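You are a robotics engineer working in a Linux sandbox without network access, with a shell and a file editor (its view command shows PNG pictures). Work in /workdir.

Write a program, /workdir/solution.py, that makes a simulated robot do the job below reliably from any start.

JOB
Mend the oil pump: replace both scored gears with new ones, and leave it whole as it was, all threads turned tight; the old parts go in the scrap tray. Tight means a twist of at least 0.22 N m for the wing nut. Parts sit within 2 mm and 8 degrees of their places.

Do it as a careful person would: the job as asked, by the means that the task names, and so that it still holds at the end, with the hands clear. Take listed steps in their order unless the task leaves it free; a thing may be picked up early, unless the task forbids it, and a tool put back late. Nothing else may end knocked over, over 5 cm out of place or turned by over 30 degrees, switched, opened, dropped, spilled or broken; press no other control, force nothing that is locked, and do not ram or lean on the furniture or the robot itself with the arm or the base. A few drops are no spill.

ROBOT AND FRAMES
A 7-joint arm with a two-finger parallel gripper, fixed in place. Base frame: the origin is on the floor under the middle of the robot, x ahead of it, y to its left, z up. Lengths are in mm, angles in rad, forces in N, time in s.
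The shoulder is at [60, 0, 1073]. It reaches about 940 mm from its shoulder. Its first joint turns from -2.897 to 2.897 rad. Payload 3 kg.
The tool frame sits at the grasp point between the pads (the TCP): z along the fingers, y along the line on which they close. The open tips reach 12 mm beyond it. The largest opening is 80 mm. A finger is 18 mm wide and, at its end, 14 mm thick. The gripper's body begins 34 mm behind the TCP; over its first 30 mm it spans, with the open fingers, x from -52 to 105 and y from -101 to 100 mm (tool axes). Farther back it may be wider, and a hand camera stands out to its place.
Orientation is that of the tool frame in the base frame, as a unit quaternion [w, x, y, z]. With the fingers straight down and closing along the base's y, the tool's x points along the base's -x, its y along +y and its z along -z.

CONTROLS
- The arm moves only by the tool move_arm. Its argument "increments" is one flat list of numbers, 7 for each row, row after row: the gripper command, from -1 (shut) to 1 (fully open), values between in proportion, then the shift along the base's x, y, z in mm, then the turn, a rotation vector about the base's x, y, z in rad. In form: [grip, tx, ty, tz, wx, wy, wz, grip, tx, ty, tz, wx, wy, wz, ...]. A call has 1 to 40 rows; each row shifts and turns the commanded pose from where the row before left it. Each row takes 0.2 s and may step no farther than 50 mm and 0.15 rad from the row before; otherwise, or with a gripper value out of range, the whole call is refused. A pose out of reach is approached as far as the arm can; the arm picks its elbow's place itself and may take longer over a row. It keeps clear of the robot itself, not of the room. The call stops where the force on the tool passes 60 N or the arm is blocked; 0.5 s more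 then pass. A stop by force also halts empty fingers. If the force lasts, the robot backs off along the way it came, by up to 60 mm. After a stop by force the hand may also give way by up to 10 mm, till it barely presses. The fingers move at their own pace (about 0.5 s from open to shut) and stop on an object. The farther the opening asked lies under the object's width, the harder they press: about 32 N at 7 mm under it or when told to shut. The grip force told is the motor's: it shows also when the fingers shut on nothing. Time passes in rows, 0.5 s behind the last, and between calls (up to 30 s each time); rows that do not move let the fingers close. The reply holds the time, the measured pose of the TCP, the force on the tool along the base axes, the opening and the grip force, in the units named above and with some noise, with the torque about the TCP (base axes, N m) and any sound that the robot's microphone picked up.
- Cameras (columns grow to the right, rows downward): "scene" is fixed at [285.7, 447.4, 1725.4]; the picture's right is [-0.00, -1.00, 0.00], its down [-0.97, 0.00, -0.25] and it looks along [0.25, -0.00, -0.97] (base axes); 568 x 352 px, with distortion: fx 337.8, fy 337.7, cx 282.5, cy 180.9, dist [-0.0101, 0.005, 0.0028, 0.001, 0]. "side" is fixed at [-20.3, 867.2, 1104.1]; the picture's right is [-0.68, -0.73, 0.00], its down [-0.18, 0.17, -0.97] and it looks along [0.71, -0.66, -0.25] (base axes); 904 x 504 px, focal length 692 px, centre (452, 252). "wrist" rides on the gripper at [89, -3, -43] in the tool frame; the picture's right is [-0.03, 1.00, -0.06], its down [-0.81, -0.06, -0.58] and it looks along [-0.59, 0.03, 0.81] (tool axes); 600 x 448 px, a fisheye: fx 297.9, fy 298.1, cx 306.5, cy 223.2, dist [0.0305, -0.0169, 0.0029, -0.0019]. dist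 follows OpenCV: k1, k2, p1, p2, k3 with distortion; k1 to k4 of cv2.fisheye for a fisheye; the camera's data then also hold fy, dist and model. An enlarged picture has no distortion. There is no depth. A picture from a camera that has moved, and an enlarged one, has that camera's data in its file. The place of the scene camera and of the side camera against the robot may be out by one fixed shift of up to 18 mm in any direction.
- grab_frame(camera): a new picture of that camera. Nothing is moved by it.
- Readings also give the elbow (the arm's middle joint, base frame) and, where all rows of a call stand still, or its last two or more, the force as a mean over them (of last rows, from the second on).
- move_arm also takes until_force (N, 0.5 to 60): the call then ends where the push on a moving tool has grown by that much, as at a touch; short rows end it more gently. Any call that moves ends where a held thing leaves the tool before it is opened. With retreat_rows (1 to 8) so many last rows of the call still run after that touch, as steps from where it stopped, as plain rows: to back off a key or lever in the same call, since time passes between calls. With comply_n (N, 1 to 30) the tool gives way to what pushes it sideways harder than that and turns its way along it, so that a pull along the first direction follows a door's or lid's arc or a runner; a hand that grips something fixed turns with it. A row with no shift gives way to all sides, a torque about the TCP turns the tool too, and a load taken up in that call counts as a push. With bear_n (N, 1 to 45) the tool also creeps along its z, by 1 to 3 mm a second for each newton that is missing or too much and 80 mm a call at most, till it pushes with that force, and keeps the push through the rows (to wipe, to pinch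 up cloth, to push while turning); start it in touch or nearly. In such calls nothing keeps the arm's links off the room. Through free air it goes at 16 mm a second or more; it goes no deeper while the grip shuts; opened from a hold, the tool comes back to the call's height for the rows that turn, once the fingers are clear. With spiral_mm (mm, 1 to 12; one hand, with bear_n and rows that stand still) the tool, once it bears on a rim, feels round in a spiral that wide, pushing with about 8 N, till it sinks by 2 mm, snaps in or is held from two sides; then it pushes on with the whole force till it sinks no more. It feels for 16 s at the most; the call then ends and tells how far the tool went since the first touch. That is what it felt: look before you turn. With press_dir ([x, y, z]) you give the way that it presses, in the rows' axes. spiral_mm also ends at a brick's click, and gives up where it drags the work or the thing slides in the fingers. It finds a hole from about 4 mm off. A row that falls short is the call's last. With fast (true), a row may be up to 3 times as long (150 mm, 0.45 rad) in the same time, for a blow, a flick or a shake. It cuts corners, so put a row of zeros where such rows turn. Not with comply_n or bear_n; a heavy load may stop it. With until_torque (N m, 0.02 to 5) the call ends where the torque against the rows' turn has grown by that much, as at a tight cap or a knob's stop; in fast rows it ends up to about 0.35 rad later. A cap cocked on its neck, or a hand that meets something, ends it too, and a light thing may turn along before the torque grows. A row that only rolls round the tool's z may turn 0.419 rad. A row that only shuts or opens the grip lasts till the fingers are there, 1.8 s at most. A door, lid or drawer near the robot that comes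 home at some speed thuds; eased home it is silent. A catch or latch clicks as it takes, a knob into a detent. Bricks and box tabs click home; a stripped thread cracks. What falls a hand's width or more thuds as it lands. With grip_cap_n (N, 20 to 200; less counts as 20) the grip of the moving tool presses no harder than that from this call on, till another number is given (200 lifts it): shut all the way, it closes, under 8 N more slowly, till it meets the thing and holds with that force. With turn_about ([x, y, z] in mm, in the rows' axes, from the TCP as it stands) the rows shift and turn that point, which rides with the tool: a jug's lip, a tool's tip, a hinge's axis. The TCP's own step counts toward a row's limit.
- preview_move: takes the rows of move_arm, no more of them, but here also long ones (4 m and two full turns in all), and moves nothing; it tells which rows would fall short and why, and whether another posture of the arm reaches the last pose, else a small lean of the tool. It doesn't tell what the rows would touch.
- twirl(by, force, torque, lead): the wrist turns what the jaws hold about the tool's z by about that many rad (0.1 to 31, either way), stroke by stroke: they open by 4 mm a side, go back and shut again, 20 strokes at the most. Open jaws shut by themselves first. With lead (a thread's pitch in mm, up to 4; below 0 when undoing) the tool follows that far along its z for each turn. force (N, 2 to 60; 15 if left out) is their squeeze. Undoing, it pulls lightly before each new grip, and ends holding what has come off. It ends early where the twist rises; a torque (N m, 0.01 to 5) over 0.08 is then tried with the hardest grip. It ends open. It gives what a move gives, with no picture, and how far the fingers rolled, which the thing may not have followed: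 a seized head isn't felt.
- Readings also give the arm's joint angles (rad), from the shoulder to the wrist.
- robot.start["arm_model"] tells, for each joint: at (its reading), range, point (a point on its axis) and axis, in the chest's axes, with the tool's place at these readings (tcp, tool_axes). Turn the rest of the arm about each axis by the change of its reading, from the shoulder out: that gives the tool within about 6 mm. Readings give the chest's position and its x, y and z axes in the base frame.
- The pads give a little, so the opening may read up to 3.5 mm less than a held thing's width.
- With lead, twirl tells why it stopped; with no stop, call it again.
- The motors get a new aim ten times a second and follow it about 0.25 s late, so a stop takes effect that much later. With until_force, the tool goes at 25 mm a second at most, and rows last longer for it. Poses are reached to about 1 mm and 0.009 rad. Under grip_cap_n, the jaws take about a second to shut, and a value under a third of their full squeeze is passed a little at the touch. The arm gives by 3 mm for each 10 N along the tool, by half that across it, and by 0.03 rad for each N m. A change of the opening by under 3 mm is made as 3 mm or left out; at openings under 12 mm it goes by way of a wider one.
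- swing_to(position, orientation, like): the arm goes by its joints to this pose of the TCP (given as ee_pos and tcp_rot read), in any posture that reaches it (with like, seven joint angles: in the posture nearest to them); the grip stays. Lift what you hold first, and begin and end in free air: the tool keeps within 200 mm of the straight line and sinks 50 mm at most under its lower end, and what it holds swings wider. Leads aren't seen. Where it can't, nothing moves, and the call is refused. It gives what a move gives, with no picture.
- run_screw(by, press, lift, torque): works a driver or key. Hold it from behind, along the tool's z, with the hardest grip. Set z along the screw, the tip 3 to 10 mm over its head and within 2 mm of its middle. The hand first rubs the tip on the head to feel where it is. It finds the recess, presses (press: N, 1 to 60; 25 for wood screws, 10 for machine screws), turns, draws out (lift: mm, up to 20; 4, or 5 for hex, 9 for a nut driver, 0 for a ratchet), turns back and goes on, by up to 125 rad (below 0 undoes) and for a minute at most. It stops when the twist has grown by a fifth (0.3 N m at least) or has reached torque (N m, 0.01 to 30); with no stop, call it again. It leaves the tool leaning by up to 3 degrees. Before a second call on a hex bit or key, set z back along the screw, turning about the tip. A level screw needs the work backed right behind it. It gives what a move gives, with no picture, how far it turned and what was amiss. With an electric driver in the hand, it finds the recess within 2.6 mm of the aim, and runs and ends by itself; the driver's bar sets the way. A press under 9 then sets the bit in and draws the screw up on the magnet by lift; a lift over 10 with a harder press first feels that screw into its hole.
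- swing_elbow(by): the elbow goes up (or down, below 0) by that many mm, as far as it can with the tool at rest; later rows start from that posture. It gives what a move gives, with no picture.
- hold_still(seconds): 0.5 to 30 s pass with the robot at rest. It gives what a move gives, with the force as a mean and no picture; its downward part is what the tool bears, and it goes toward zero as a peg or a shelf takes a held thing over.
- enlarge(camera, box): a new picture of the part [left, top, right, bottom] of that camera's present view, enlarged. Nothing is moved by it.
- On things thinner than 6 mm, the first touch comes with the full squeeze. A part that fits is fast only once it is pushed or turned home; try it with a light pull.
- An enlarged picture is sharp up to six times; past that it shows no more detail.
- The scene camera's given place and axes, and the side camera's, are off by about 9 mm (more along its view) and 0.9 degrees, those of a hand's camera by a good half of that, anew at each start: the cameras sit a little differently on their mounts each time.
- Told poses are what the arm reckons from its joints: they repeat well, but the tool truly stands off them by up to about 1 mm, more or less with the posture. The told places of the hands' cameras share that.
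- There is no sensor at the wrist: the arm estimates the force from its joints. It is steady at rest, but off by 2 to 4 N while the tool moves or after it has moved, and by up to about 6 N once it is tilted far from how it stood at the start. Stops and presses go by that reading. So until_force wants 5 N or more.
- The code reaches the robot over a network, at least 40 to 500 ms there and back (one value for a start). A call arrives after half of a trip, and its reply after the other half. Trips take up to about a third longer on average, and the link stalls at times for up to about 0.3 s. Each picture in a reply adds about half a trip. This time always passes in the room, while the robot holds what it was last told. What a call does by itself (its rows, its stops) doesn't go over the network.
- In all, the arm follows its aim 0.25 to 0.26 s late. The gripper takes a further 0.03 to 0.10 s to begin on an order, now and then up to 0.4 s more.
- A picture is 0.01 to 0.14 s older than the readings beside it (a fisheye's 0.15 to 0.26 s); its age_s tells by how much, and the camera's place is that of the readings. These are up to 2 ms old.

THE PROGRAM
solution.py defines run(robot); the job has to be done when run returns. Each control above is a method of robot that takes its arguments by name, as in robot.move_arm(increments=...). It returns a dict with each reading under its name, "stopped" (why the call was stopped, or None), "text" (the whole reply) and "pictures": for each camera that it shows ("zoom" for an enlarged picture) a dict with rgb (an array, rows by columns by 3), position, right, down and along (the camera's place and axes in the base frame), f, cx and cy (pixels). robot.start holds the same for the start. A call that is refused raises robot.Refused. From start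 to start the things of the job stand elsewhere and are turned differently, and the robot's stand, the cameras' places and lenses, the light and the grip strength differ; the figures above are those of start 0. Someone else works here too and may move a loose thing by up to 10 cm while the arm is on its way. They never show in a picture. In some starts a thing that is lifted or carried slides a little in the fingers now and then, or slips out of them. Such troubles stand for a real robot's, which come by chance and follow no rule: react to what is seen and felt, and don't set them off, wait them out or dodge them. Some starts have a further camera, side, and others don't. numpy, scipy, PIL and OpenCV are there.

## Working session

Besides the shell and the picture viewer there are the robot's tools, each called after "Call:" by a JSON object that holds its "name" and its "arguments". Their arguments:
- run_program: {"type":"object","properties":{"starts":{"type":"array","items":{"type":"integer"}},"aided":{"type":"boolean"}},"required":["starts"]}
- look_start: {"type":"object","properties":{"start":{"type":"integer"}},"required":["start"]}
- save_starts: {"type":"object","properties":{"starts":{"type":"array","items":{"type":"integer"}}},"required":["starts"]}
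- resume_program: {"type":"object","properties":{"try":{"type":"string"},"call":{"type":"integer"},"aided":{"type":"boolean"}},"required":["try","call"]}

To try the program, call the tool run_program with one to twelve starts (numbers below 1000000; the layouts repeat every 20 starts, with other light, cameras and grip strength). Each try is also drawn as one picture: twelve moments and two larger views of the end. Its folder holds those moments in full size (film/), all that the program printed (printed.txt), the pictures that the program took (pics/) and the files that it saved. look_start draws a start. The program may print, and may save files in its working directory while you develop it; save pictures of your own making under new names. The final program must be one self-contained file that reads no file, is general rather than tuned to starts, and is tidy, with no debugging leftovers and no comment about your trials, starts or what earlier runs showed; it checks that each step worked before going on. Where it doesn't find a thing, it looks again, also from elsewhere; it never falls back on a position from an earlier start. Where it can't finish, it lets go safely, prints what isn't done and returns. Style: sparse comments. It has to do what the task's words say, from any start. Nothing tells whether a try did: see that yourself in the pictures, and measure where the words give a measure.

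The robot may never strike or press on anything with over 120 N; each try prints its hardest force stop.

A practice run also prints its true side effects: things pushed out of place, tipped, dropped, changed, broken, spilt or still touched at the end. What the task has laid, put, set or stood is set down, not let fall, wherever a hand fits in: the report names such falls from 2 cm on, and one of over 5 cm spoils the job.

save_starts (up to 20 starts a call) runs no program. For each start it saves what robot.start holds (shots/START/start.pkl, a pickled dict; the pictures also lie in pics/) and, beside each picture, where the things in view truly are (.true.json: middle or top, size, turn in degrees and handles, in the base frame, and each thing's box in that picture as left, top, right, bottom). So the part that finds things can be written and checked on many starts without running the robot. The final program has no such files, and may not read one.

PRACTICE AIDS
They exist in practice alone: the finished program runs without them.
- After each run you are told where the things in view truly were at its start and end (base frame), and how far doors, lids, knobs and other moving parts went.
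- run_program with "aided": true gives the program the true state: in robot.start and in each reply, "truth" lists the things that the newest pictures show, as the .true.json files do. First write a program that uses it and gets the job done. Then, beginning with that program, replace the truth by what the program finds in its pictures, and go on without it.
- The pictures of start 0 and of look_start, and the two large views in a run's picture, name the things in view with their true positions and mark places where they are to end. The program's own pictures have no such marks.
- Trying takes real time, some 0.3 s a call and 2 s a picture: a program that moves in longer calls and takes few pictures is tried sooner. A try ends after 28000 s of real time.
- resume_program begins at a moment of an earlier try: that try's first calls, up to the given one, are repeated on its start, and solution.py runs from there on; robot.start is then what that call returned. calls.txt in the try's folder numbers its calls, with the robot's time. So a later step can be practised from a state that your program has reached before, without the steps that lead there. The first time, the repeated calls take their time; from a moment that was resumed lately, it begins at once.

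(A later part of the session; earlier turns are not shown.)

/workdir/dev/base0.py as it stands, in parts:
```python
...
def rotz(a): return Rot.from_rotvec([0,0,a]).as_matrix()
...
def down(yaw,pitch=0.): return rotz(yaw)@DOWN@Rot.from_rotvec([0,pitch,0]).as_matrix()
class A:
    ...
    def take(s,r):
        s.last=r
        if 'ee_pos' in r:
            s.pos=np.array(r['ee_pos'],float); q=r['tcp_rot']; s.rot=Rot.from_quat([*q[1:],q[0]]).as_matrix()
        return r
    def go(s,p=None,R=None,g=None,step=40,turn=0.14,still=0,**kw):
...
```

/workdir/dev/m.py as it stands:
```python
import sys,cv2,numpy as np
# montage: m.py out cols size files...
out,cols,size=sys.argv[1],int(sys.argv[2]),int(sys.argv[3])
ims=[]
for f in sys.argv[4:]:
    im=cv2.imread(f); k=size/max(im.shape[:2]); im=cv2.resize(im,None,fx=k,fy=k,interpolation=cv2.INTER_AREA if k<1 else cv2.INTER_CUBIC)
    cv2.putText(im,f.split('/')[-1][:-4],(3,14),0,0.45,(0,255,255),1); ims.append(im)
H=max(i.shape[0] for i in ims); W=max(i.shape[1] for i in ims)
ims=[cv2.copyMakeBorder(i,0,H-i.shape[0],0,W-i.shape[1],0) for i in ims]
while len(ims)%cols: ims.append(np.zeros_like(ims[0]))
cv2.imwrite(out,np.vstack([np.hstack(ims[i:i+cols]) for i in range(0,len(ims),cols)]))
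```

View /workdir/v/a.png

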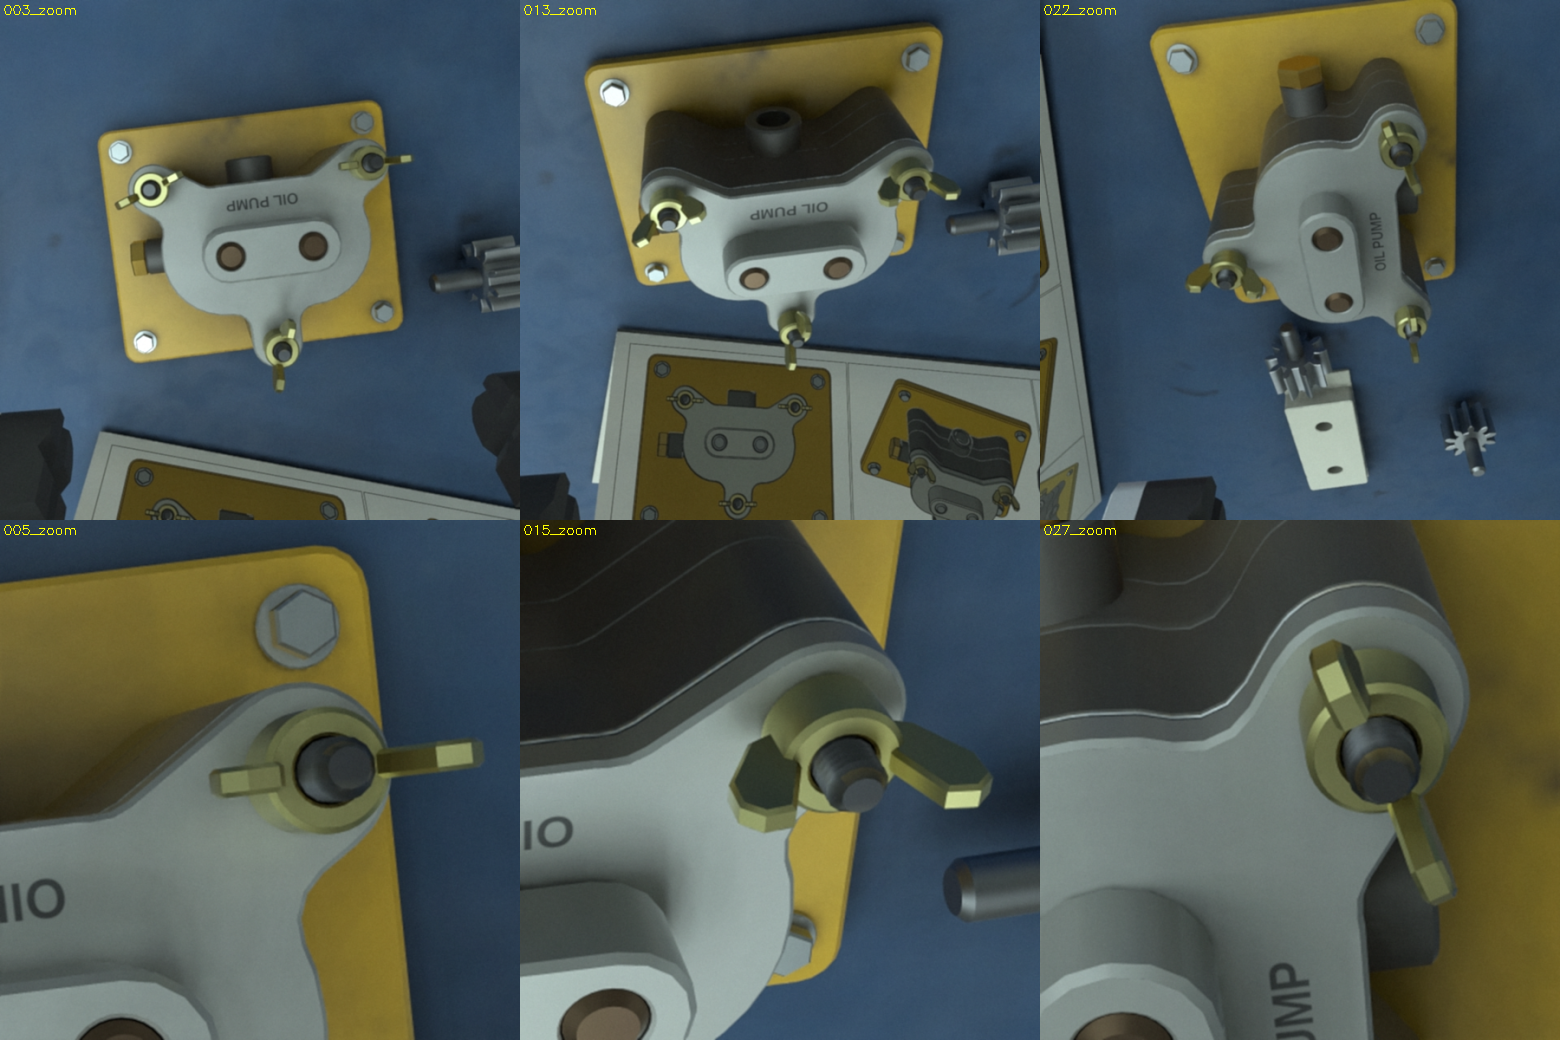

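View /workdir/v/b.png

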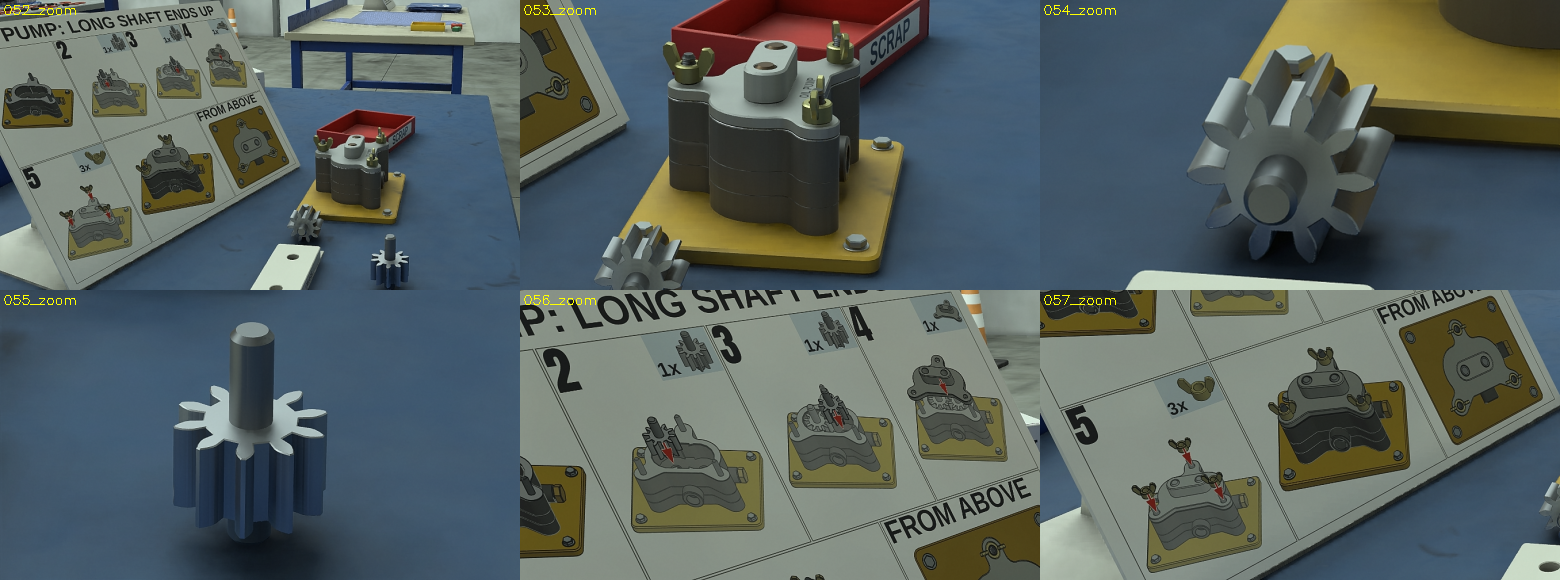

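```bash
cd /workdir/runs/003_start0/pics; python3 /workdir/dev/m.py /workdir/v/a.png 4 400 036_zoom.png 039_zoom.png 043_zoom.png 046_zoom.png 050_zoom.png 032_zoom.png 012_wrist.png 049_wrist.png
```

```text
(no output)
```

View /workdir/v/a.png

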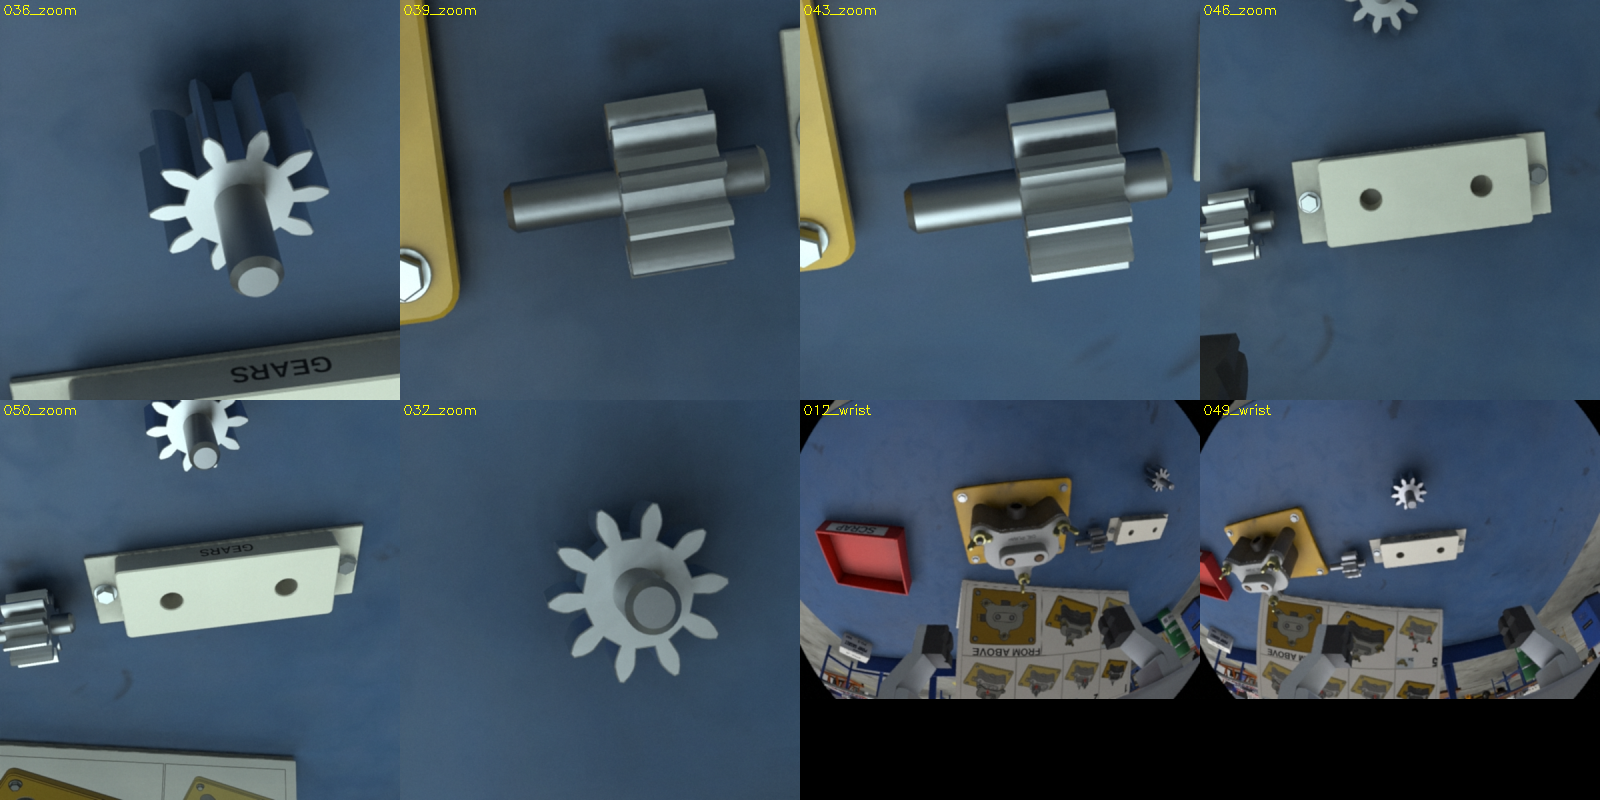

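Call:
{"name": "save_starts", "arguments": {"starts": [20,21,22,33,35,40,41,53,55,60]}}

```text
shots/20: start.pkl, pics/000_scene.true.json, pics/000_wrist.true.json, pics/000_side.true.json
shots/21: start.pkl, pics/000_scene.true.json, pics/000_wrist.true.json, pics/000_side.true.json
shots/22: start.pkl, pics/000_scene.true.json, pics/000_wrist.true.json, pics/000_side.true.json
shots/33: start.pkl, pics/000_scene.true.json, pics/000_wrist.true.json, pics/000_side.true.json
shots/35: start.pkl, pics/000_scene.true.json, pics/000_wrist.true.json, pics/000_side.true.json
shots/40: start.pkl, pics/000_scene.true.json, pics/000_wrist.true.json, pics/000_side.true.json
shots/41: start.pkl, pics/000_scene.true.json, pics/000_wrist.true.json, pics/000_side.true.json
shots/53: start.pkl, pics/000_scene.true.json, pics/000_wrist.true.json, pics/000_side.true.json
shots/55: start.pkl, pics/000_scene.true.json, pics/000_wrist.true.json, pics/000_side.true.json
shots/60: start.pkl, pics/000_scene.true.json, pics/000_wrist.true.json, pics/000_side.true.json
```

```bash
cd /workdir; cat > dev/tr.py <<'EOF'
import json,glob,os,numpy as np
def things(s):
    seen=[]
    for f in sorted(glob.glob(f'/workdir/shots/{s}/pics/000_*.true.json')):
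        for t in json.load(open(f))['things']:
            t.pop('box',None)
            if t not in seen: seen.append(t)
    return seen
EOF
cd dev; python3 -c "
from tr import *
for s in [0,20,40,60,1,21,41,13,33,53,15,35,55]:
    T=things(s); print(s,[(t.get('centre',t.get('top')),t['size'][0],t['yaw'],t.get('tilt')) for t in T[:4]], len(glob.glob(f'../shots/{s}/pics/*.png')))
rows=[]
for s in range(20):
    T=things(s); c=[t for t in T if t['name']=='pump cover'][0]; g=[t for t in T if t['name']=='scored gear']; n=[t for t in T if t['name']=='wing nut']
    if not g: continue
    k=(c['size'][0]+c['size'][1])/(120+100.7); a=np.radians(c['yaw']); R=np.array([[np.cos(a),np.sin(a),0],[-np.sin(a),np.cos(a),0],[0,0,1]])
    o=np.mean([t['centre'] for t in g],0); o[2]=[t for t in T if t['name']=='new gear' and t['tilt']==0][0]['foot_top_z'][0]
    rows.append([[*(R@(np.array(t['centre'])-o)/k),*(np.array(t['size'])/k),*((np.array(t['foot_top_z'])-o[2])/k)] for t in [c]+g+n])
    for t in n: print((t['yaw']-c['yaw'])%360, round((t['centre'][2]+sum(t['foot_top_z'])-c['centre'][2]-sum(c['foot_top_z']))/3-4.6*k,1),end=' | ')
np.set_printoptions(precision=2,suppress=True,linewidth=150); print();print(np.mean(rows,0)); print(np.std(rows,0))
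"
```

```text
0 [([400.0, 470.0, 771.0], 42.0, 60.0, 0), ([560.0, 467.0, 760.0], 42.0, -137.0, 90), ([619.0, 347.0, 816.0], 123.0, -49.0, 0), ([557.0, 358.0, 821.0], 32.0, -49.0, 0)] 3
20 [([400.0, 470.0, 771.0], 42.0, 60.0, 0), ([564.0, 450.0, 759.0], 42.0, -158.0, 119), ([619.0, 347.0, 816.0], 123.0, -49.0, 0), ([557.0, 358.0, 821.0], 32.0, -49.0, 0)] 3
40 [([400.0, 470.0, 771.0], 42.0, 60.0, 0), ([569.0, 474.0, 759.0], 42.0, -134.0, 119), ([619.0, 347.0, 816.0], 123.0, -49.0, 0), ([557.0, 358.0, 821.0], 32.0, -49.0, 0)] 3
60 [([400.0, 470.0, 771.0], 42.0, 60.0, 0), ([578.0, 465.0, 759.0], 42.0, -133.0, 119), ([619.0, 347.0, 816.0], 123.0, -49.0, 0), ([557.0, 358.0, 821.0], 32.0, -49.0, 0)] 3
1 [([640.0, 443.0, 771.0], 41.0, 7.0, 0), ([554.0, 393.0, 771.0], 41.0, 90.0, 0), ([737.0, 338.0, 815.0], 121.0, -50.0, 0), ([675.0, 351.0, 820.0], 31.0, -50.0, 0)] 3
21 [([640.0, 444.0, 771.0], 41.0, 7.0, 0), ([554.0, 393.0, 771.0], 41.0, 90.0, 0), ([737.0, 338.0, 815.0], 121.0, -50.0, 0), ([675.0, 351.0, 820.0], 31.0, -50.0, 0)] 3
41 [([640.0, 444.0, 771.0], 41.0, 7.0, 0), ([554.0, 393.0, 771.0], 41.0, 90.0, 0), ([737.0, 338.0, 815.0], 121.0, -50.0, 0), ([675.0, 351.0, 820.0], 31.0, -50.0, 0)] 3
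13 [([256.0, 696.0, 755.0], 41.0, 62.0, 90), ([506.0, 543.0, 765.0], 41.0, 70.0, 0), ([541.0, 403.0, 810.0], 121.0, -40.0, 0), ([478.0, 404.0, 816.0], 31.0, 95.0, 0)] 3
33 [([262.0, 676.0, 755.0], 41.0, 51.0, 90), ([506.0, 543.0, 765.0], 41.0, 70.0, 0), ([541.0, 402.0, 810.0], 121.0, -40.0, 0), ([478.0, 403.0, 816.0], 31.0, 95.0, 0)] 3
53 [([279.0, 664.0, 755.0], 41.0, 54.0, 90), ([506.0, 543.0, 765.0], 41.0, 70.0, 0), ([541.0, 402.0, 810.0], 121.0, -40.0, 0), ([478.0, 403.0, 816.0], 31.0, 95.0, 0)] 3
15 [([480.0, 650.0, 769.0], 41.0, 136.0, 90), ([632.0, 505.0, 780.0], 41.0, -55.0, 0), ([606.0, 376.0, 824.0], 120.0, -45.0, 0), ([544.0, 383.0, 830.0], 31.0, 21.0, 0)] 3
35 [([474.0, 640.0, 775.0], 41.0, 144.0, 41), ([632.0, 505.0, 780.0], 41.0, -55.0, 0), ([605.0, 377.0, 824.0], 120.0, -45.0, 0), ([544.0, 383.0, 830.0], 31.0, 21.0, 0)] 3
55 [([484.0, 655.0, 768.0], 41.0, 144.0, 119), ([632.0, 505.0, 780.0], 41.0, -55.0, 0), ([605.0, 377.0, 824.0], 120.0, -45.0, 0), ([544.0, 383.0, 830.0], 31.0, 21.0, 0)] 3
0.0 0.3 | 200.0 0.6 | 72.0 1.6 | 0.0 0.4 | 119.0 1.4 | 0.0 0.4 | 257.0 0.6 | 0.0 0.3 | 277.0 1.3 | 26.0 1.2 | 0.0 -0.1 | 0.0 0.2 | 15.0 1.2 | 228.0 0.9 | 126.0 1.5 | 0.0 -0.5 | 0.0 -0.5 | 0.0 -0.5 | 188.0 0.6 | 89.0 1.3 | 277.0 2.0 | 0.0 -0.3 | 207.0 1.7 | 163.0 0.7 | 0.0 0.4 | 32.0 2.4 | 60.0 1.4 | 0.0 -0.1 | 105.0 2.5 | 0.0 -0.1 | 123.0 2.0 | 354.0 1.0 | 221.0 2.0 | 269.0 0.9 | 255.0 0.9 | 160.0 1.9 | 0.0 -0.2 | 173.0 1.8 | 0.0 -0.2 | 135.0 1.7 | 293.0 0.7 | 310.0 0.7 | 248.0 2.2 | 310.0 2.2 | 0.0 0.2 | 218.0 1.6 | 58.0 1.3 | 0.0 0.3 | 296.0 2.0 | 0.0 -0.0 | 0.0 -0.0 | 265.0 2.2 | 0.0 -0.1 | 0.0 -0.1 | 
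[[  0.01   6.8   74.15 120.06 100.64  24.3   61.91  86.21]
 [-17.68  -0.04  57.14  40.97  39.46  60.11  27.11  87.22]
 [ 17.68   0.04  57.14  40.97  39.46  60.11  27.11  87.22]
 [-48.57 -32.03  79.71  30.98  14.87  19.65  69.6   89.47]
 [ 48.48 -32.09  79.59  30.98  14.87  19.65  69.82  89.69]
 [  0.01  45.7   79.36  30.98  14.87  19.65  69.54  89.35]]
[[0.37 0.37 0.31 0.19 0.19 0.32 0.34 0.45]
 [0.18 0.22 0.42 0.26 0.33 0.37 0.42 0.45]
 [0.18 0.22 0.42 0.26 0.33 0.37 0.42 0.45]
 [0.38 0.3  0.97 0.32 0.32 0.19 1.01 0.82]
 [0.32 0.4  0.89 0.32 0.32 0.19 0.77 0.87]
 [0.43 0.34 0.98 0.32 0.32 0.19 0.87 0.79]]
```

```bash
cd /workdir; cat >> dev/base0.py <<'EOF'
    def side(s,P,rad,cam='side'):
        c=s.r.start['pictures'].get(cam) or s.r.grab_frame(camera=cam)['pictures'][cam]
        v=np.array([c['right'],c['down'],c['along']])@(np.array(P)-c['position'])
        u=c['cx']+c['f']*v[0]/v[2]; w=c['cy']+c['f']*v[1]/v[2]; h=rad*c['f']/v[2]
        return s.r.enlarge(camera=cam,box=[int(u-h),int(w-h),int(u+h),int(w+h)])
    def hand(s):
        return s.r.enlarge(camera='wrist',box=[256,310,366,420])
def show(r,tag=''):
    skip=('chest','elbow','joint angles','joints allow')
    print(tag,'|'.join(l for l in r['text'].split('\n') if not l.startswith(skip)),'q7',r.get('joint angles',[0])[-1],'wall %.0f'%(time.time()-T0))
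T0=time.time()
EOF
cat dev/base0.py > solution.py; cat >> solution.py <<'EOF'
def run(robot):
    a=A(robot)
    k=1.027; o=np.array([614,342,740]); yaw=np.radians(-49)
    P=lambda *v:o+rotz(yaw)@np.array(v)*k
    n=P(-48.5,-32.05,68.9)
    R=down(yaw+np.pi/2)
    show(a.go(n+[0,0,100],R,g=44))
    show(a.go(n+[0,0,16],R,step=15,still=2)); a.side(n+[0,0,15],45); a.hand()
    show(a.go(g=0,still=2)); a.side(n+[0,0,15],45); a.hand()
    for i in range(5):
        r=a.take(robot.twirl(by=-18.85,lead=-1.25,force=30)); show(r,'twirl'); print([t for t in r['truth'] if t['name']=='wing nut'][:1])
        r2=a.side(n+[0,0,15],45);print([t for t in r2['truth'] if t['name']=='wing nut'][:1])
        if r['gripper_force']>3: break
    a.p,a.R=a.pos.copy(),a.rot.copy(); a.hand()
    show(a.go(a.p+[0,0,30],step=5,still=2)); a.side(n+[0,0,35],45); a.hand()
EOF
```

```text
(no output)
```

Call:
{"name": "run_program", "arguments": {"starts": [0], "aided": true}}

```text
start 0: the program ran to its end; ended at 34 s after 13 calls; force stops 1, the hardest at 67 N; side effects: the hand isn't clear of op cover; picture: runs/005_start0/film.png
truly, at the start (base frame, mm): new gear middle [400.0, 470.0, 771.0], turned 60.0 degrees; new gear middle [560.0, 467.0, 760.0], turned -137.0 degrees; pump cover middle [619.0, 347.0, 816.0], turned -49.0 degrees; wing nut middle [557.0, 358.0, 821.0], turned -49.0 degrees; wing nut middle [622.0, 283.0, 821.0], turned 151.0 degrees; wing nut middle [649.0, 373.0, 822.0], turned 23.0 degrees; scored gear middle [602.0, 356.0, 798.0], turned -49.0 degrees; scored gear middle [626.0, 328.0, 798.0], turned -31.0 degrees; scrap tray top [810.0, 146.0, 744.0], turned -65.0 degrees; scrap tray middle [810.0, 146.0, 758.0], turned -65.0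 degrees
truly, at the end (base frame, mm): new gear middle [400.0, 470.0, 771.0], turned 60.0 degrees; new gear middle [560.0, 467.0, 760.0], turned -137.0 degrees; pump cover middle [620.0, 347.0, 816.0], turned -49.0 degrees; wing nut middle [557.0, 358.0, 821.0], turned 104.0 degrees; wing nut middle [622.0, 283.0, 821.0], turned 151.0 degrees; wing nut middle [649.0, 373.0, 822.0], turned 23.0 degrees; scored gear middle [603.0, 356.0, 798.0], turned -49.0 degrees; scored gear middle [626.0, 328.0, 798.0], turned -30.0 degrees; scrap tray top [810.0, 146.0, 744.0], turned -65.0 degrees; leaflet middle [777.0, 571.0, 876.0], turned -68.0 degrees; scrap tray middle [810.0, 146.0, 758.0], turned -65.0 degrees
 time: 3.3|ee_pos: [556.6, 357.7, 911.6]|tcp_rot: [-0.001, -0.35, 0.937, 0.002]|contact_force: [0.2, 0.6, 0.3]|wrist_torque: [-0.06, 0.15, -0.17]|width: 44.0|gripper_force: 0.0 q7 0.002 wall 1
 time: 6.3|ee_pos: [556.7, 358.8, 827.1]|tcp_rot: [-0.002, -0.35, 0.937, 0.002]|contact_force: [-0.5, -0.2, 0.8]|mean force: [0.05, -0.81, 0.62]|wrist_torque: [-0.17, -0.06, -0.08]|width: 44.0|gripper_force: 0.0 q7 0.042 wall 3
 time: 8.1|ee_pos: [557.3, 358.1, 827.1]|tcp_rot: [-0.001, -0.349, 0.937, 0.002]|contact_force: [2.7, -0.8, 0.4]|mean force: [2.48, -0.52, 0.59]|wrist_torque: [-0.38, -0.34, -0.03]|width: 31.0|gripper_force: 31.5 q7 0.042 wall 6
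twirl time: 31.0|ee_pos: [557.2, 358.6, 826.8]|tcp_rot: [0.003, 0.623, 0.782, 0.001]|contact_force: [-1.4, 0.7, 0.6]|mean force: [-0.39, -0.4, 0.91]|wrist_torque: [-0.19, -0.1, 0.04]|width: 15.5|gripper_force: 32.2|fingers rolled: -3.84|strokes: 2|stopped: the grip shut on nothing q7 -3.637 wall 40
[{'name': 'wing nut', 'centre': [557.0, 358.0, 821.0], 'size': [32.0, 15.0, 20.0], 'yaw': 134.0, 'tilt': 0, 'foot_top_z': [811.0, 831.0]}]
[{'name': 'wing nut', 'centre': [557.0, 358.0, 821.0], 'size': [32.0, 15.0, 20.0], 'yaw': 134.0, 'tilt': 0, 'foot_top_z': [811.0, 831.0]}]
STOP stopped in row 7: the force on the tool passed its limit at 67 N (the readings are from after the stop); the commanded pose is now the measured one
 time: 33.2|ee_pos: [557.7, 357.5, 838.3]|tcp_rot: [0.004, 0.623, 0.782, 0.005]|contact_force: [-0.3, 0.5, -1.7]|wrist_torque: [-0.18, 0.32, -0.07]|width: 7.4|gripper_force: 32.4|stops so far: 1, the hardest at 67 N|stopped in row 7: the force on the tool passed its limit at 67 N (the readings are from after the stop); the commanded pose is now the measured one q7 -3.636 wall 44
```

```bash
cd /workdir; d=$(ls -d runs/*|tail -1); cat $d/printed.txt; python3 dev/m.py v/a.png 4 400 $d/pics/*zoom.png
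```

```text
 time: 3.3|ee_pos: [556.6, 357.7, 911.6]|tcp_rot: [-0.001, -0.35, 0.937, 0.002]|contact_force: [0.2, 0.6, 0.3]|wrist_torque: [-0.06, 0.15, -0.17]|width: 44.0|gripper_force: 0.0 q7 0.002 wall 1
 time: 6.3|ee_pos: [556.7, 358.8, 827.1]|tcp_rot: [-0.002, -0.35, 0.937, 0.002]|contact_force: [-0.5, -0.2, 0.8]|mean force: [0.05, -0.81, 0.62]|wrist_torque: [-0.17, -0.06, -0.08]|width: 44.0|gripper_force: 0.0 q7 0.042 wall 3
 time: 8.1|ee_pos: [557.3, 358.1, 827.1]|tcp_rot: [-0.001, -0.349, 0.937, 0.002]|contact_force: [2.7, -0.8, 0.4]|mean force: [2.48, -0.52, 0.59]|wrist_torque: [-0.38, -0.34, -0.03]|width: 31.0|gripper_force: 31.5 q7 0.042 wall 6
twirl time: 31.0|ee_pos: [557.2, 358.6, 826.8]|tcp_rot: [0.003, 0.623, 0.782, 0.001]|contact_force: [-1.4, 0.7, 0.6]|mean force: [-0.39, -0.4, 0.91]|wrist_torque: [-0.19, -0.1, 0.04]|width: 15.5|gripper_force: 32.2|fingers rolled: -3.84|strokes: 2|stopped: the grip shut on nothing q7 -3.637 wall 40
[{'name': 'wing nut', 'centre': [557.0, 358.0, 821.0], 'size': [32.0, 15.0, 20.0], 'yaw': 134.0, 'tilt': 0, 'foot_top_z': [811.0, 831.0]}]
[{'name': 'wing nut', 'centre': [557.0, 358.0, 821.0], 'size': [32.0, 15.0, 20.0], 'yaw': 134.0, 'tilt': 0, 'foot_top_z': [811.0, 831.0]}]
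STOP stopped in row 7: the force on the tool passed its limit at 67 N (the readings are from after the stop); the commanded pose is now the measured one
 time: 33.2|ee_pos: [557.7, 357.5, 838.3]|tcp_rot: [0.004, 0.623, 0.782, 0.005]|contact_force: [-0.3, 0.5, -1.7]|wrist_torque: [-0.18, 0.32, -0.07]|width: 7.4|gripper_force: 32.4|stops so far: 1, the hardest at 67 N|stopped in row 7: the force on the tool passed its limit at 67 N (the readings are from after the stop); the commanded pose is now the measured one q7 -3.636 wall 44
```

View /workdir/v/a.png

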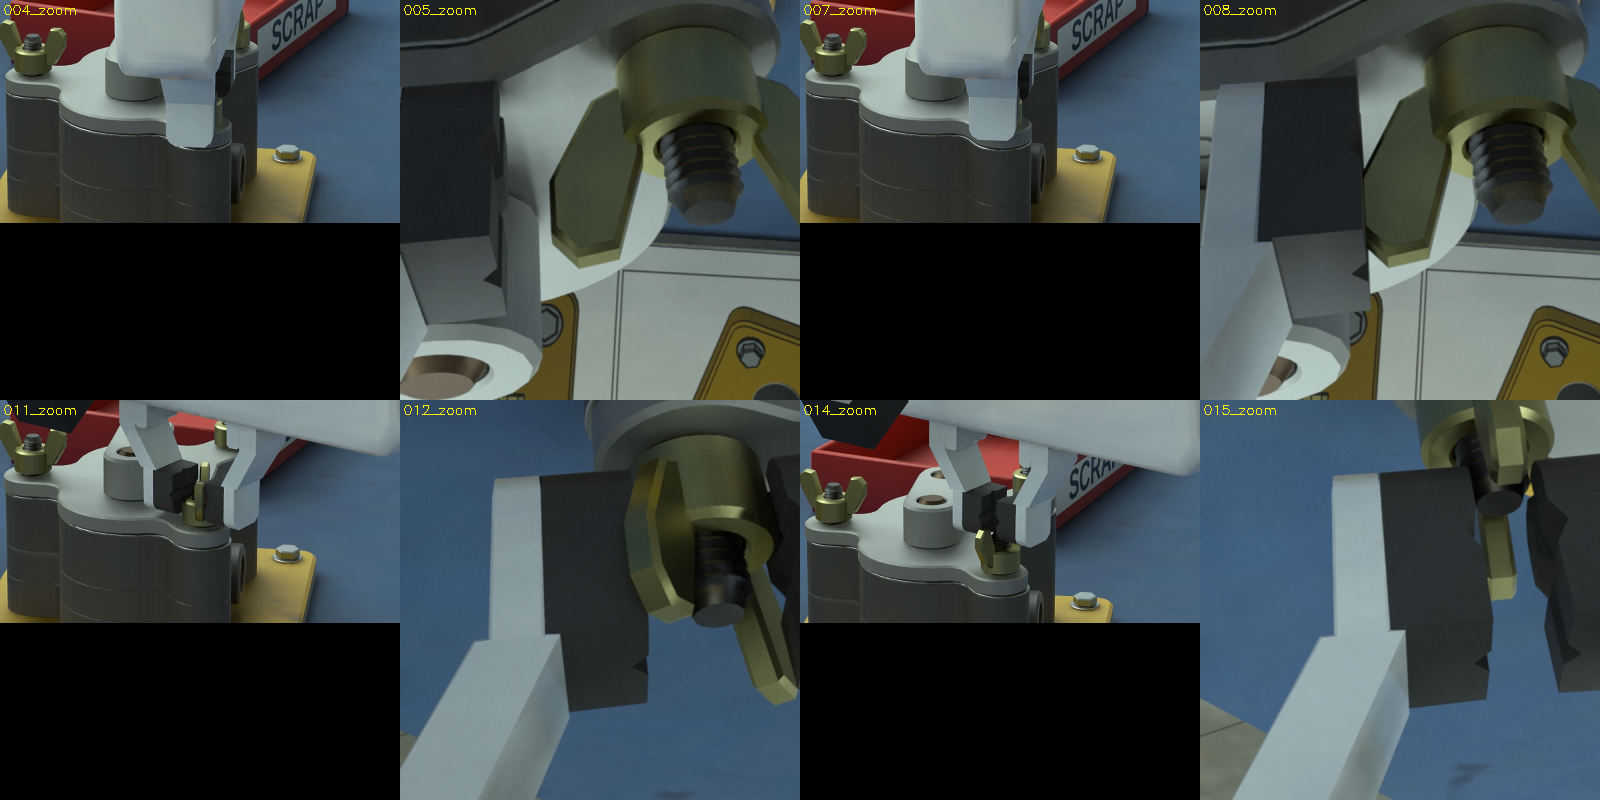

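```bash
cd /workdir; sed -i 's/box=\[256,310,366,420\]/box=[280,305,400,425]/' dev/base0.py; cat >> dev/base0.py <<'EOF'
def sh(r,tag='',name='wing nut',i=0):
    t=[t for t in r.get('truth',[]) if t['name']==name][i:i+1]
    print(tag,'t%.1f'%r['time'],r['ee_pos'],'F',r.get('mean force',r['contact_force']),'T',r['wrist_torque'],'w',r['width'],r['gripper_force'],'q7',r['joint angles'][-1],[(x['centre'],x['yaw'],x['tilt']) for x in t],[l for l in r['text'].split('\n') if 'sound' in l or 'heard' in l or 'stop' in l],'wall %.0f'%(time.time()-T0))
EOF
cat dev/base0.py > solution.py; cat >> solution.py <<'EOF'
def run(robot):
    a=A(robot)
    a.go([250,600,1050],down(2.0)); a.side([250,600,1055],50); robot.enlarge(camera='wrist',box=[150,320,250,420]); robot.enlarge(camera='wrist',box=[430,295,530,395])
    a.go([250,600,1050],down(2.395),g=10,still=3); a.side([250,600,1055],30)
    k=1.027; o=np.array([614.3,342,740]); yaw=np.radians(-49)
    P=lambda *v:o+rotz(yaw)@np.array(v)*k
    n=P(-48.5,-32.05,68.9)
    R=down(yaw+np.pi/2)
    sh(a.go(n+[0,0,100],R,g=44))
    sh(a.go(n+[0,0,18],R,step=15,still=2))
    sh(a.go(g=0,still=0))
    G=lambda w:w/40-1
    def rows(r,**kw): return a.take(robot.move_arm(increments=[float(x) for q in r for x in q],**kw))
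    pitch=1.25
    for i in range(30):
        r=rows([[-1,0,0,0,0,0,np.pi/8]]*8); sh(r,'turn%d'%i)
        z=a.pos[2]
        up=0
        if i%2==1:
            r=rows([[-1,0,0,2,0,0,0]]+[[-1,0,0,0,0,0,0]]*2); sh(r,'  pull')
            if r['mean force'][2]>-2.5: break
            up=2
        r=rows([[G(38),0,0,0,0,0,0],[G(38),0,0,pitch/2-up,0,0,0]]+[[G(38),0,0,0,0,0,-np.pi/8]]*8+[[-1,0,0,0,0,0,0]])
    a.p,a.R=a.pos.copy(),a.rot.copy(); a.hand()
    sh(a.go(a.p+[0,0,30],step=5,still=2,until_force=10)); a.side(n+[0,0,35],45); a.hand()
EOF
```

```text
(no output)
```

Call:
{"name": "run_program", "arguments": {"starts": [0], "aided": true}}

```text
start 0: the program ran to its end; ended at 25 s after 17 calls; force stops 0; side effects: op nut0 is still touched; picture: runs/006_start0/film.png
truly, at the start (base frame, mm): new gear middle [400.0, 470.0, 771.0], turned 60.0 degrees; new gear middle [560.0, 467.0, 760.0], turned -137.0 degrees; pump cover middle [619.0, 347.0, 816.0], turned -49.0 degrees; wing nut middle [557.0, 358.0, 821.0], turned -49.0 degrees; wing nut middle [622.0, 283.0, 821.0], turned 151.0 degrees; wing nut middle [649.0, 373.0, 822.0], turned 23.0 degrees; scored gear middle [602.0, 356.0, 798.0], turned -49.0 degrees; scored gear middle [626.0, 328.0, 798.0], turned -31.0 degrees; scrap tray top [810.0, 146.0, 744.0], turned -65.0 degrees; scrap tray middle [810.0, 146.0, 758.0], turned -65.0 degrees
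truly, at the end (base frame, mm): new gear middle [400.0, 470.0, 771.0], turned 60.0 degrees; new gear middle [560.0, 467.0, 760.0], turned -137.0 degrees; pump cover middle [620.0, 346.0, 816.0], turned -49.0 degrees; wing nut middle [557.0, 358.0, 822.0], turned -48.0 degrees; wing nut middle [622.0, 283.0, 821.0], turned 151.0 degrees; wing nut middle [649.0, 373.0, 822.0], turned 23.0 degrees; scored gear middle [603.0, 355.0, 798.0], turned -49.0 degrees; scored gear middle [626.0, 328.0, 798.0], turned -30.0 degrees; scrap tray top [810.0, 146.0, 744.0], turned -65.0 degrees; leaflet middle [777.0, 571.0, 876.0], turned -68.0 degrees; scrap tray middle [810.0, 146.0, 758.0], turned -65.0 degrees
 t9.8 [556.6, 357.4, 910.2] F [-0.4, 0.7, 0.0] T [-0.21, -0.08, -0.08] w 44.1 0.1 q7 -0.023 [([557.0, 358.0, 821.0], -49.0, 0)] [] wall 7
 t12.0 [557.1, 356.6, 828.5] F [-0.13, 1.29, 1.23] T [-0.21, -0.19, 0.33] w 44.1 0.0 q7 0.005 [([557.0, 358.0, 821.0], -49.0, 0)] [] wall 8
 t13.5 [556.5, 357.1, 828.5] F [-0.63, 1.73, 1.63] T [-0.38, -0.29, 0.12] w 31.0 32.3 q7 0.003 [([557.0, 358.0, 821.0], -49.0, 0)] [] wall 10
turn0 t15.7 [558.4, 358.6, 829.0] F [6.9, 6.6, 0.0] T [-0.19, -0.05, 0.1] w 31.0 31.9 q7 -2.801 [([557.0, 358.0, 821.0], 131.0, 0)] [] wall 13
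turn1 t21.9 [558.4, 358.9, 829.3] F [5.1, 6.7, 0.0] T [-0.33, -0.09, 0.06] w 31.0 32.0 q7 -2.796 [([557.0, 358.0, 822.0], -48.0, 0)] [] wall 19
  pull t23.1 [558.3, 358.8, 829.3] F [6.72, 7.12, -2.23] T [-0.22, -0.03, 0.07] w 31.0 32.1 q7 -2.798 [([557.0, 358.0, 822.0], -48.0, 0)] [] wall 20
STOP stopped in row 2: the force on the tool changed by as much as was asked; the commanded pose now lies on the row's line, as far along as the tool got
 t24.4 [558.3, 358.8, 829.3] F [5.4, 4.9, 0.1] T [-0.24, 0.06, 0.15] w 31.0 32.0 q7 -2.801 [([557.0, 358.0, 822.0], -48.0, 0)] ["stopped in row 2: the force on the tool changed by as much as was asked; the commanded pose now lies on the row's line, as far along as the tool got"] wall 22
```

```bash
cd /workdir; d=$(ls -d runs/*|tail -1); python3 dev/m.py v/a.png 4 400 $(ls $d/pics/*zoom.png | head -4); python3 - <<'EOF'
s=open('/workdir/solution.py').read()
i=s.index("    a.go([250,600,1050],down(2.0))"); j=s.index("    k=1.027")
s=s[:i]+s[j:]
s=s.replace("o=np.array([614.3,342,740])","o=np.array([615,342.4,740])")
s=s.replace("[[-1,0,0,2,0,0,0]]","[[-1,0,0,5,0,0,0]]").replace("if r['mean force'][2]>-2.5: break","if a.pos[2]>z+2: break").replace("up=2","up=5")
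open('/workdir/solution.py','w').write(s)
EOF
```

```text
(no output)
```

View /workdir/v/a.png

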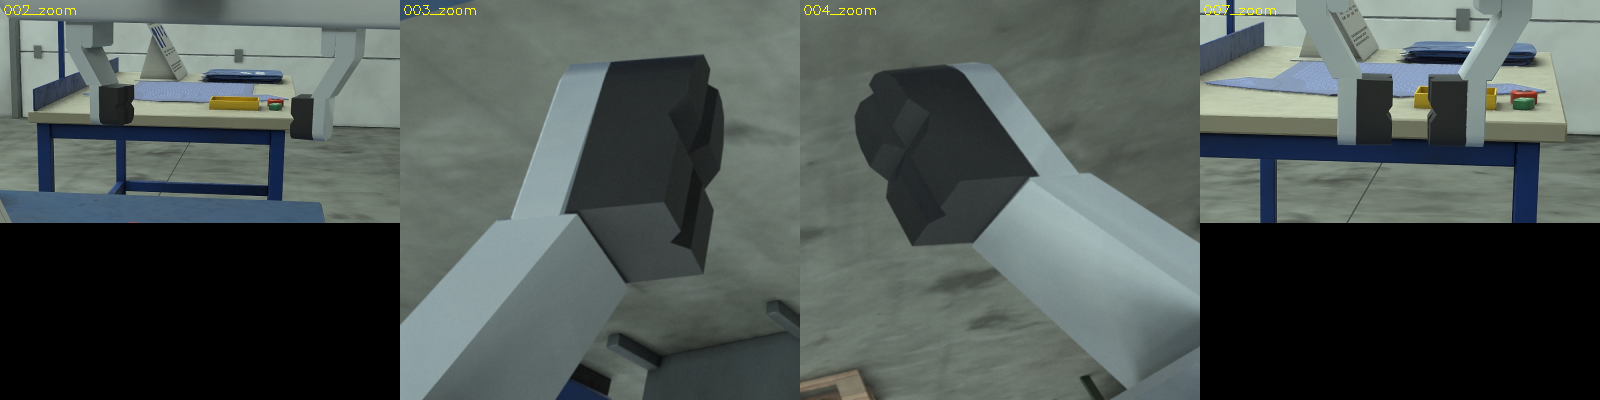

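Call:
{"name": "run_program", "arguments": {"starts": [0], "aided": true}}

```text
start 0: the program ran to its end; ended at 74 s after 31 calls; force stops 0; side effects: op nut0 is still touched; picture: runs/007_start0/film.png
truly, at the start (base frame, mm): new gear middle [400.0, 470.0, 771.0], turned 60.0 degrees; new gear middle [560.0, 467.0, 760.0], turned -137.0 degrees; pump cover middle [619.0, 347.0, 816.0], turned -49.0 degrees; wing nut middle [557.0, 358.0, 821.0], turned -49.0 degrees; wing nut middle [622.0, 283.0, 821.0], turned 151.0 degrees; wing nut middle [649.0, 373.0, 822.0], turned 23.0 degrees; scored gear middle [602.0, 356.0, 798.0], turned -49.0 degrees; scored gear middle [626.0, 328.0, 798.0], turned -31.0 degrees; scrap tray top [810.0, 146.0, 744.0], turned -65.0 degrees; scrap tray middle [810.0, 146.0, 758.0], turned -65.0 degrees
truly, at the end (base frame, mm): new gear middle [400.0, 470.0, 771.0], turned 60.0 degrees; new gear middle [560.0, 467.0, 760.0], turned -137.0 degrees; pump cover middle [620.0, 346.0, 816.0], turned -49.0 degrees; wing nut middle [557.0, 358.0, 861.0], turned -45.0 degrees; wing nut middle [622.0, 283.0, 821.0], turned 151.0 degrees; wing nut middle [649.0, 373.0, 822.0], turned 23.0 degrees; scored gear middle [603.0, 355.0, 798.0], turned -50.0 degrees; scored gear middle [626.0, 328.0, 798.0], turned -29.0 degrees; scrap tray top [810.0, 146.0, 744.0], turned -65.0 degrees; leaflet middle [777.0, 571.0, 876.0], turned -68.0 degrees; scrap tray middle [810.0, 146.0, 758.0], turned -65.0 degrees
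0, 821.0], -49.0, 0)] [] wall 2
 t6.3 [557.6, 358.3, 828.8] F [0.34, 0.11, 1.3] T [0.09, 0.07, 0.02] w 31.0 31.6 q7 0.038 [([557.0, 358.0, 821.0], -49.0, 0)] [] wall 4
turn0 t8.5 [557.2, 357.9, 829.4] F [-1.7, -3.2, 2.5] T [-0.29, -0.1, 0.06] w 31.0 31.7 q7 -2.766 [([557.0, 358.0, 821.0], 131.0, 0)] [] wall 7
turn1 t14.3 [557.1, 357.8, 830.0] F [-2.2, -3.8, 2.9] T [-0.23, -0.04, 0.05] w 31.0 32.4 q7 -2.775 [([557.0, 358.0, 822.0], -48.0, 0)] [] wall 13
  pull t15.5 [557.1, 357.8, 830.0] F [0.81, -2.39, -9.65] T [-0.15, -0.02, 0.05] w 31.0 32.5 q7 -2.773 [([557.0, 358.0, 822.0], -48.0, 0)] [] wall 14
turn2 t22.3 [557.2, 357.8, 830.4] F [-1.5, -1.4, 0.2] T [-0.43, -0.06, -0.16] w 31.0 31.9 q7 -2.775 [([557.0, 358.0, 823.0], 132.0, 0)] [] wall 21
turn3 t28.1 [557.3, 358.0, 831.2] F [-1.6, -3.0, 3.2] T [-0.27, -0.29, 0.01] w 31.0 32.2 q7 -2.777 [([557.0, 358.0, 823.0], -48.0, 0)] [] wall 27
  pull t29.3 [557.3, 358.0, 831.2] F [1.2, -1.7, -9.12] T [-0.12, -0.08, 0.05] w 31.0 31.9 q7 -2.777 [([557.0, 358.0, 823.0], -48.0, 0)] [] wall 28
turn4 t36.0 [557.1, 357.8, 831.9] F [-1.2, -2.4, 3.3] T [-0.19, 0.09, -0.08] w 31.0 32.0 q7 -2.78 [([557.0, 358.0, 824.0], 133.0, 0)] [] wall 34
turn5 t42.4 [557.5, 358.1, 832.5] F [0.7, 0.1, 1.6] T [-0.12, 0.14, 0.02] w 31.0 31.6 q7 -2.78 [([557.0, 358.0, 824.0], -47.0, 0)] [] wall 40
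  pull t43.6 [557.5, 358.1, 832.5] F [4.08, 2.68, -9.15] T [-0.07, 0.04, 0.05] w 31.0 32.3 q7 -2.78 [([557.0, 358.0, 824.0], -47.0, 0)] [] wall 41
turn6 t49.9 [557.5, 358.1, 832.6] F [0.0, -1.3, 1.0] T [-0.29, 0.1, -0.02] w 31.0 32.1 q7 -2.779 [([557.0, 358.0, 825.0], 133.0, 0)] [] wall 47
turn7 t55.7 [557.2, 357.7, 833.9] F [-2.6, -2.9, 3.2] T [-0.33, -0.35, 0.07] w 31.0 31.9 q7 -2.782 [([557.0, 358.0, 826.0], -46.0, 0)] [] wall 52
  pull t56.9 [557.2, 357.8, 833.9] F [0.55, -1.6, -9.24] T [-0.08, -0.12, 0.12] w 31.0 32.0 q7 -2.78 [([557.0, 358.0, 826.0], -46.0, 0)] [] wall 53
turn8 t63.5 [557.1, 357.6, 834.2] F [-0.3, -1.9, 0.8] T [-0.27, 0.09, -0.06] w 31.0 31.1 q7 -2.784 [([557.0, 358.0, 826.0], 135.0, 0)] [] wall 59
turn9 t69.8 [557.6, 358.5, 834.8] F [0.4, 0.6, 4.2] T [-0.2, -0.04, -0.06] w 31.0 32.3 q7 -2.784 [([557.0, 358.0, 827.0], -45.0, 0)] [] wall 64
  pull t71.0 [557.4, 358.4, 838.9] F [0.26, 0.87, 1.47] T [-0.28, 0.05, 0.04] w 31.0 32.0 q7 -2.786 [([557.0, 358.0, 831.0], -45.0, 0)] [] wall 65
 t73.3 [557.5, 358.3, 868.6] F [-0.13, 0.65, 0.37] T [-0.19, 0.07, -0.16] w 31.0 32.2 q7 -2.813 [([557.0, 358.0, 861.0], -45.0, 0)] [] wall 68
```

```bash
cd /workdir; tail -4 runs/007_start0/calls.txt; cat dev/base0.py > solution.py; cat >> solution.py <<'EOF'
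def run(robot):
    a=A(robot); a.g=0
    G=lambda w:w/40-1
    def rows(r,**kw): return a.take(robot.move_arm(increments=[float(x) for q in r for x in q],**kw))
    Z=[-1,0,0,0,0,0,0]
    sh(rows([[-1,0,0,0,0,0,-0.25]]*4+[Z]*2),'yaw')
    sh(rows([[-1,0,0,-2,0,0,0]]*22,until_force=8),'down')
    sh(a.take(robot.hold_still(seconds=0.5)))
    pitch=1.25
    for i in range(14):
        r=rows([[-1,0,0,-pitch/2/22,0,0,-np.pi/22]]*22,until_torque=0.2); sh(r,'turn%d'%i)
        if r['stopped']: break
        r=rows([[G(38),0,0,0,0,0,0]]+[[G(38),0,0,0,0,0,np.pi/8]]*8+[Z])
    print(r['text'])
    for i in range(3): sh(a.take(robot.hold_still(seconds=0.5)))
    for i in range(12):
        sh(rows([[-1,0,0,0,0,0,0.02]]*4+[Z]),'back')
    for i in range(40):
        sh(rows([[-1,0,0,0,0,0,-0.02]]*4+[Z]),'fw')
EOF
```

```text
28 71.1 s enlarge
29 73.3 s move_arm
30 73.5 s enlarge
31 73.6 s enlarge
```

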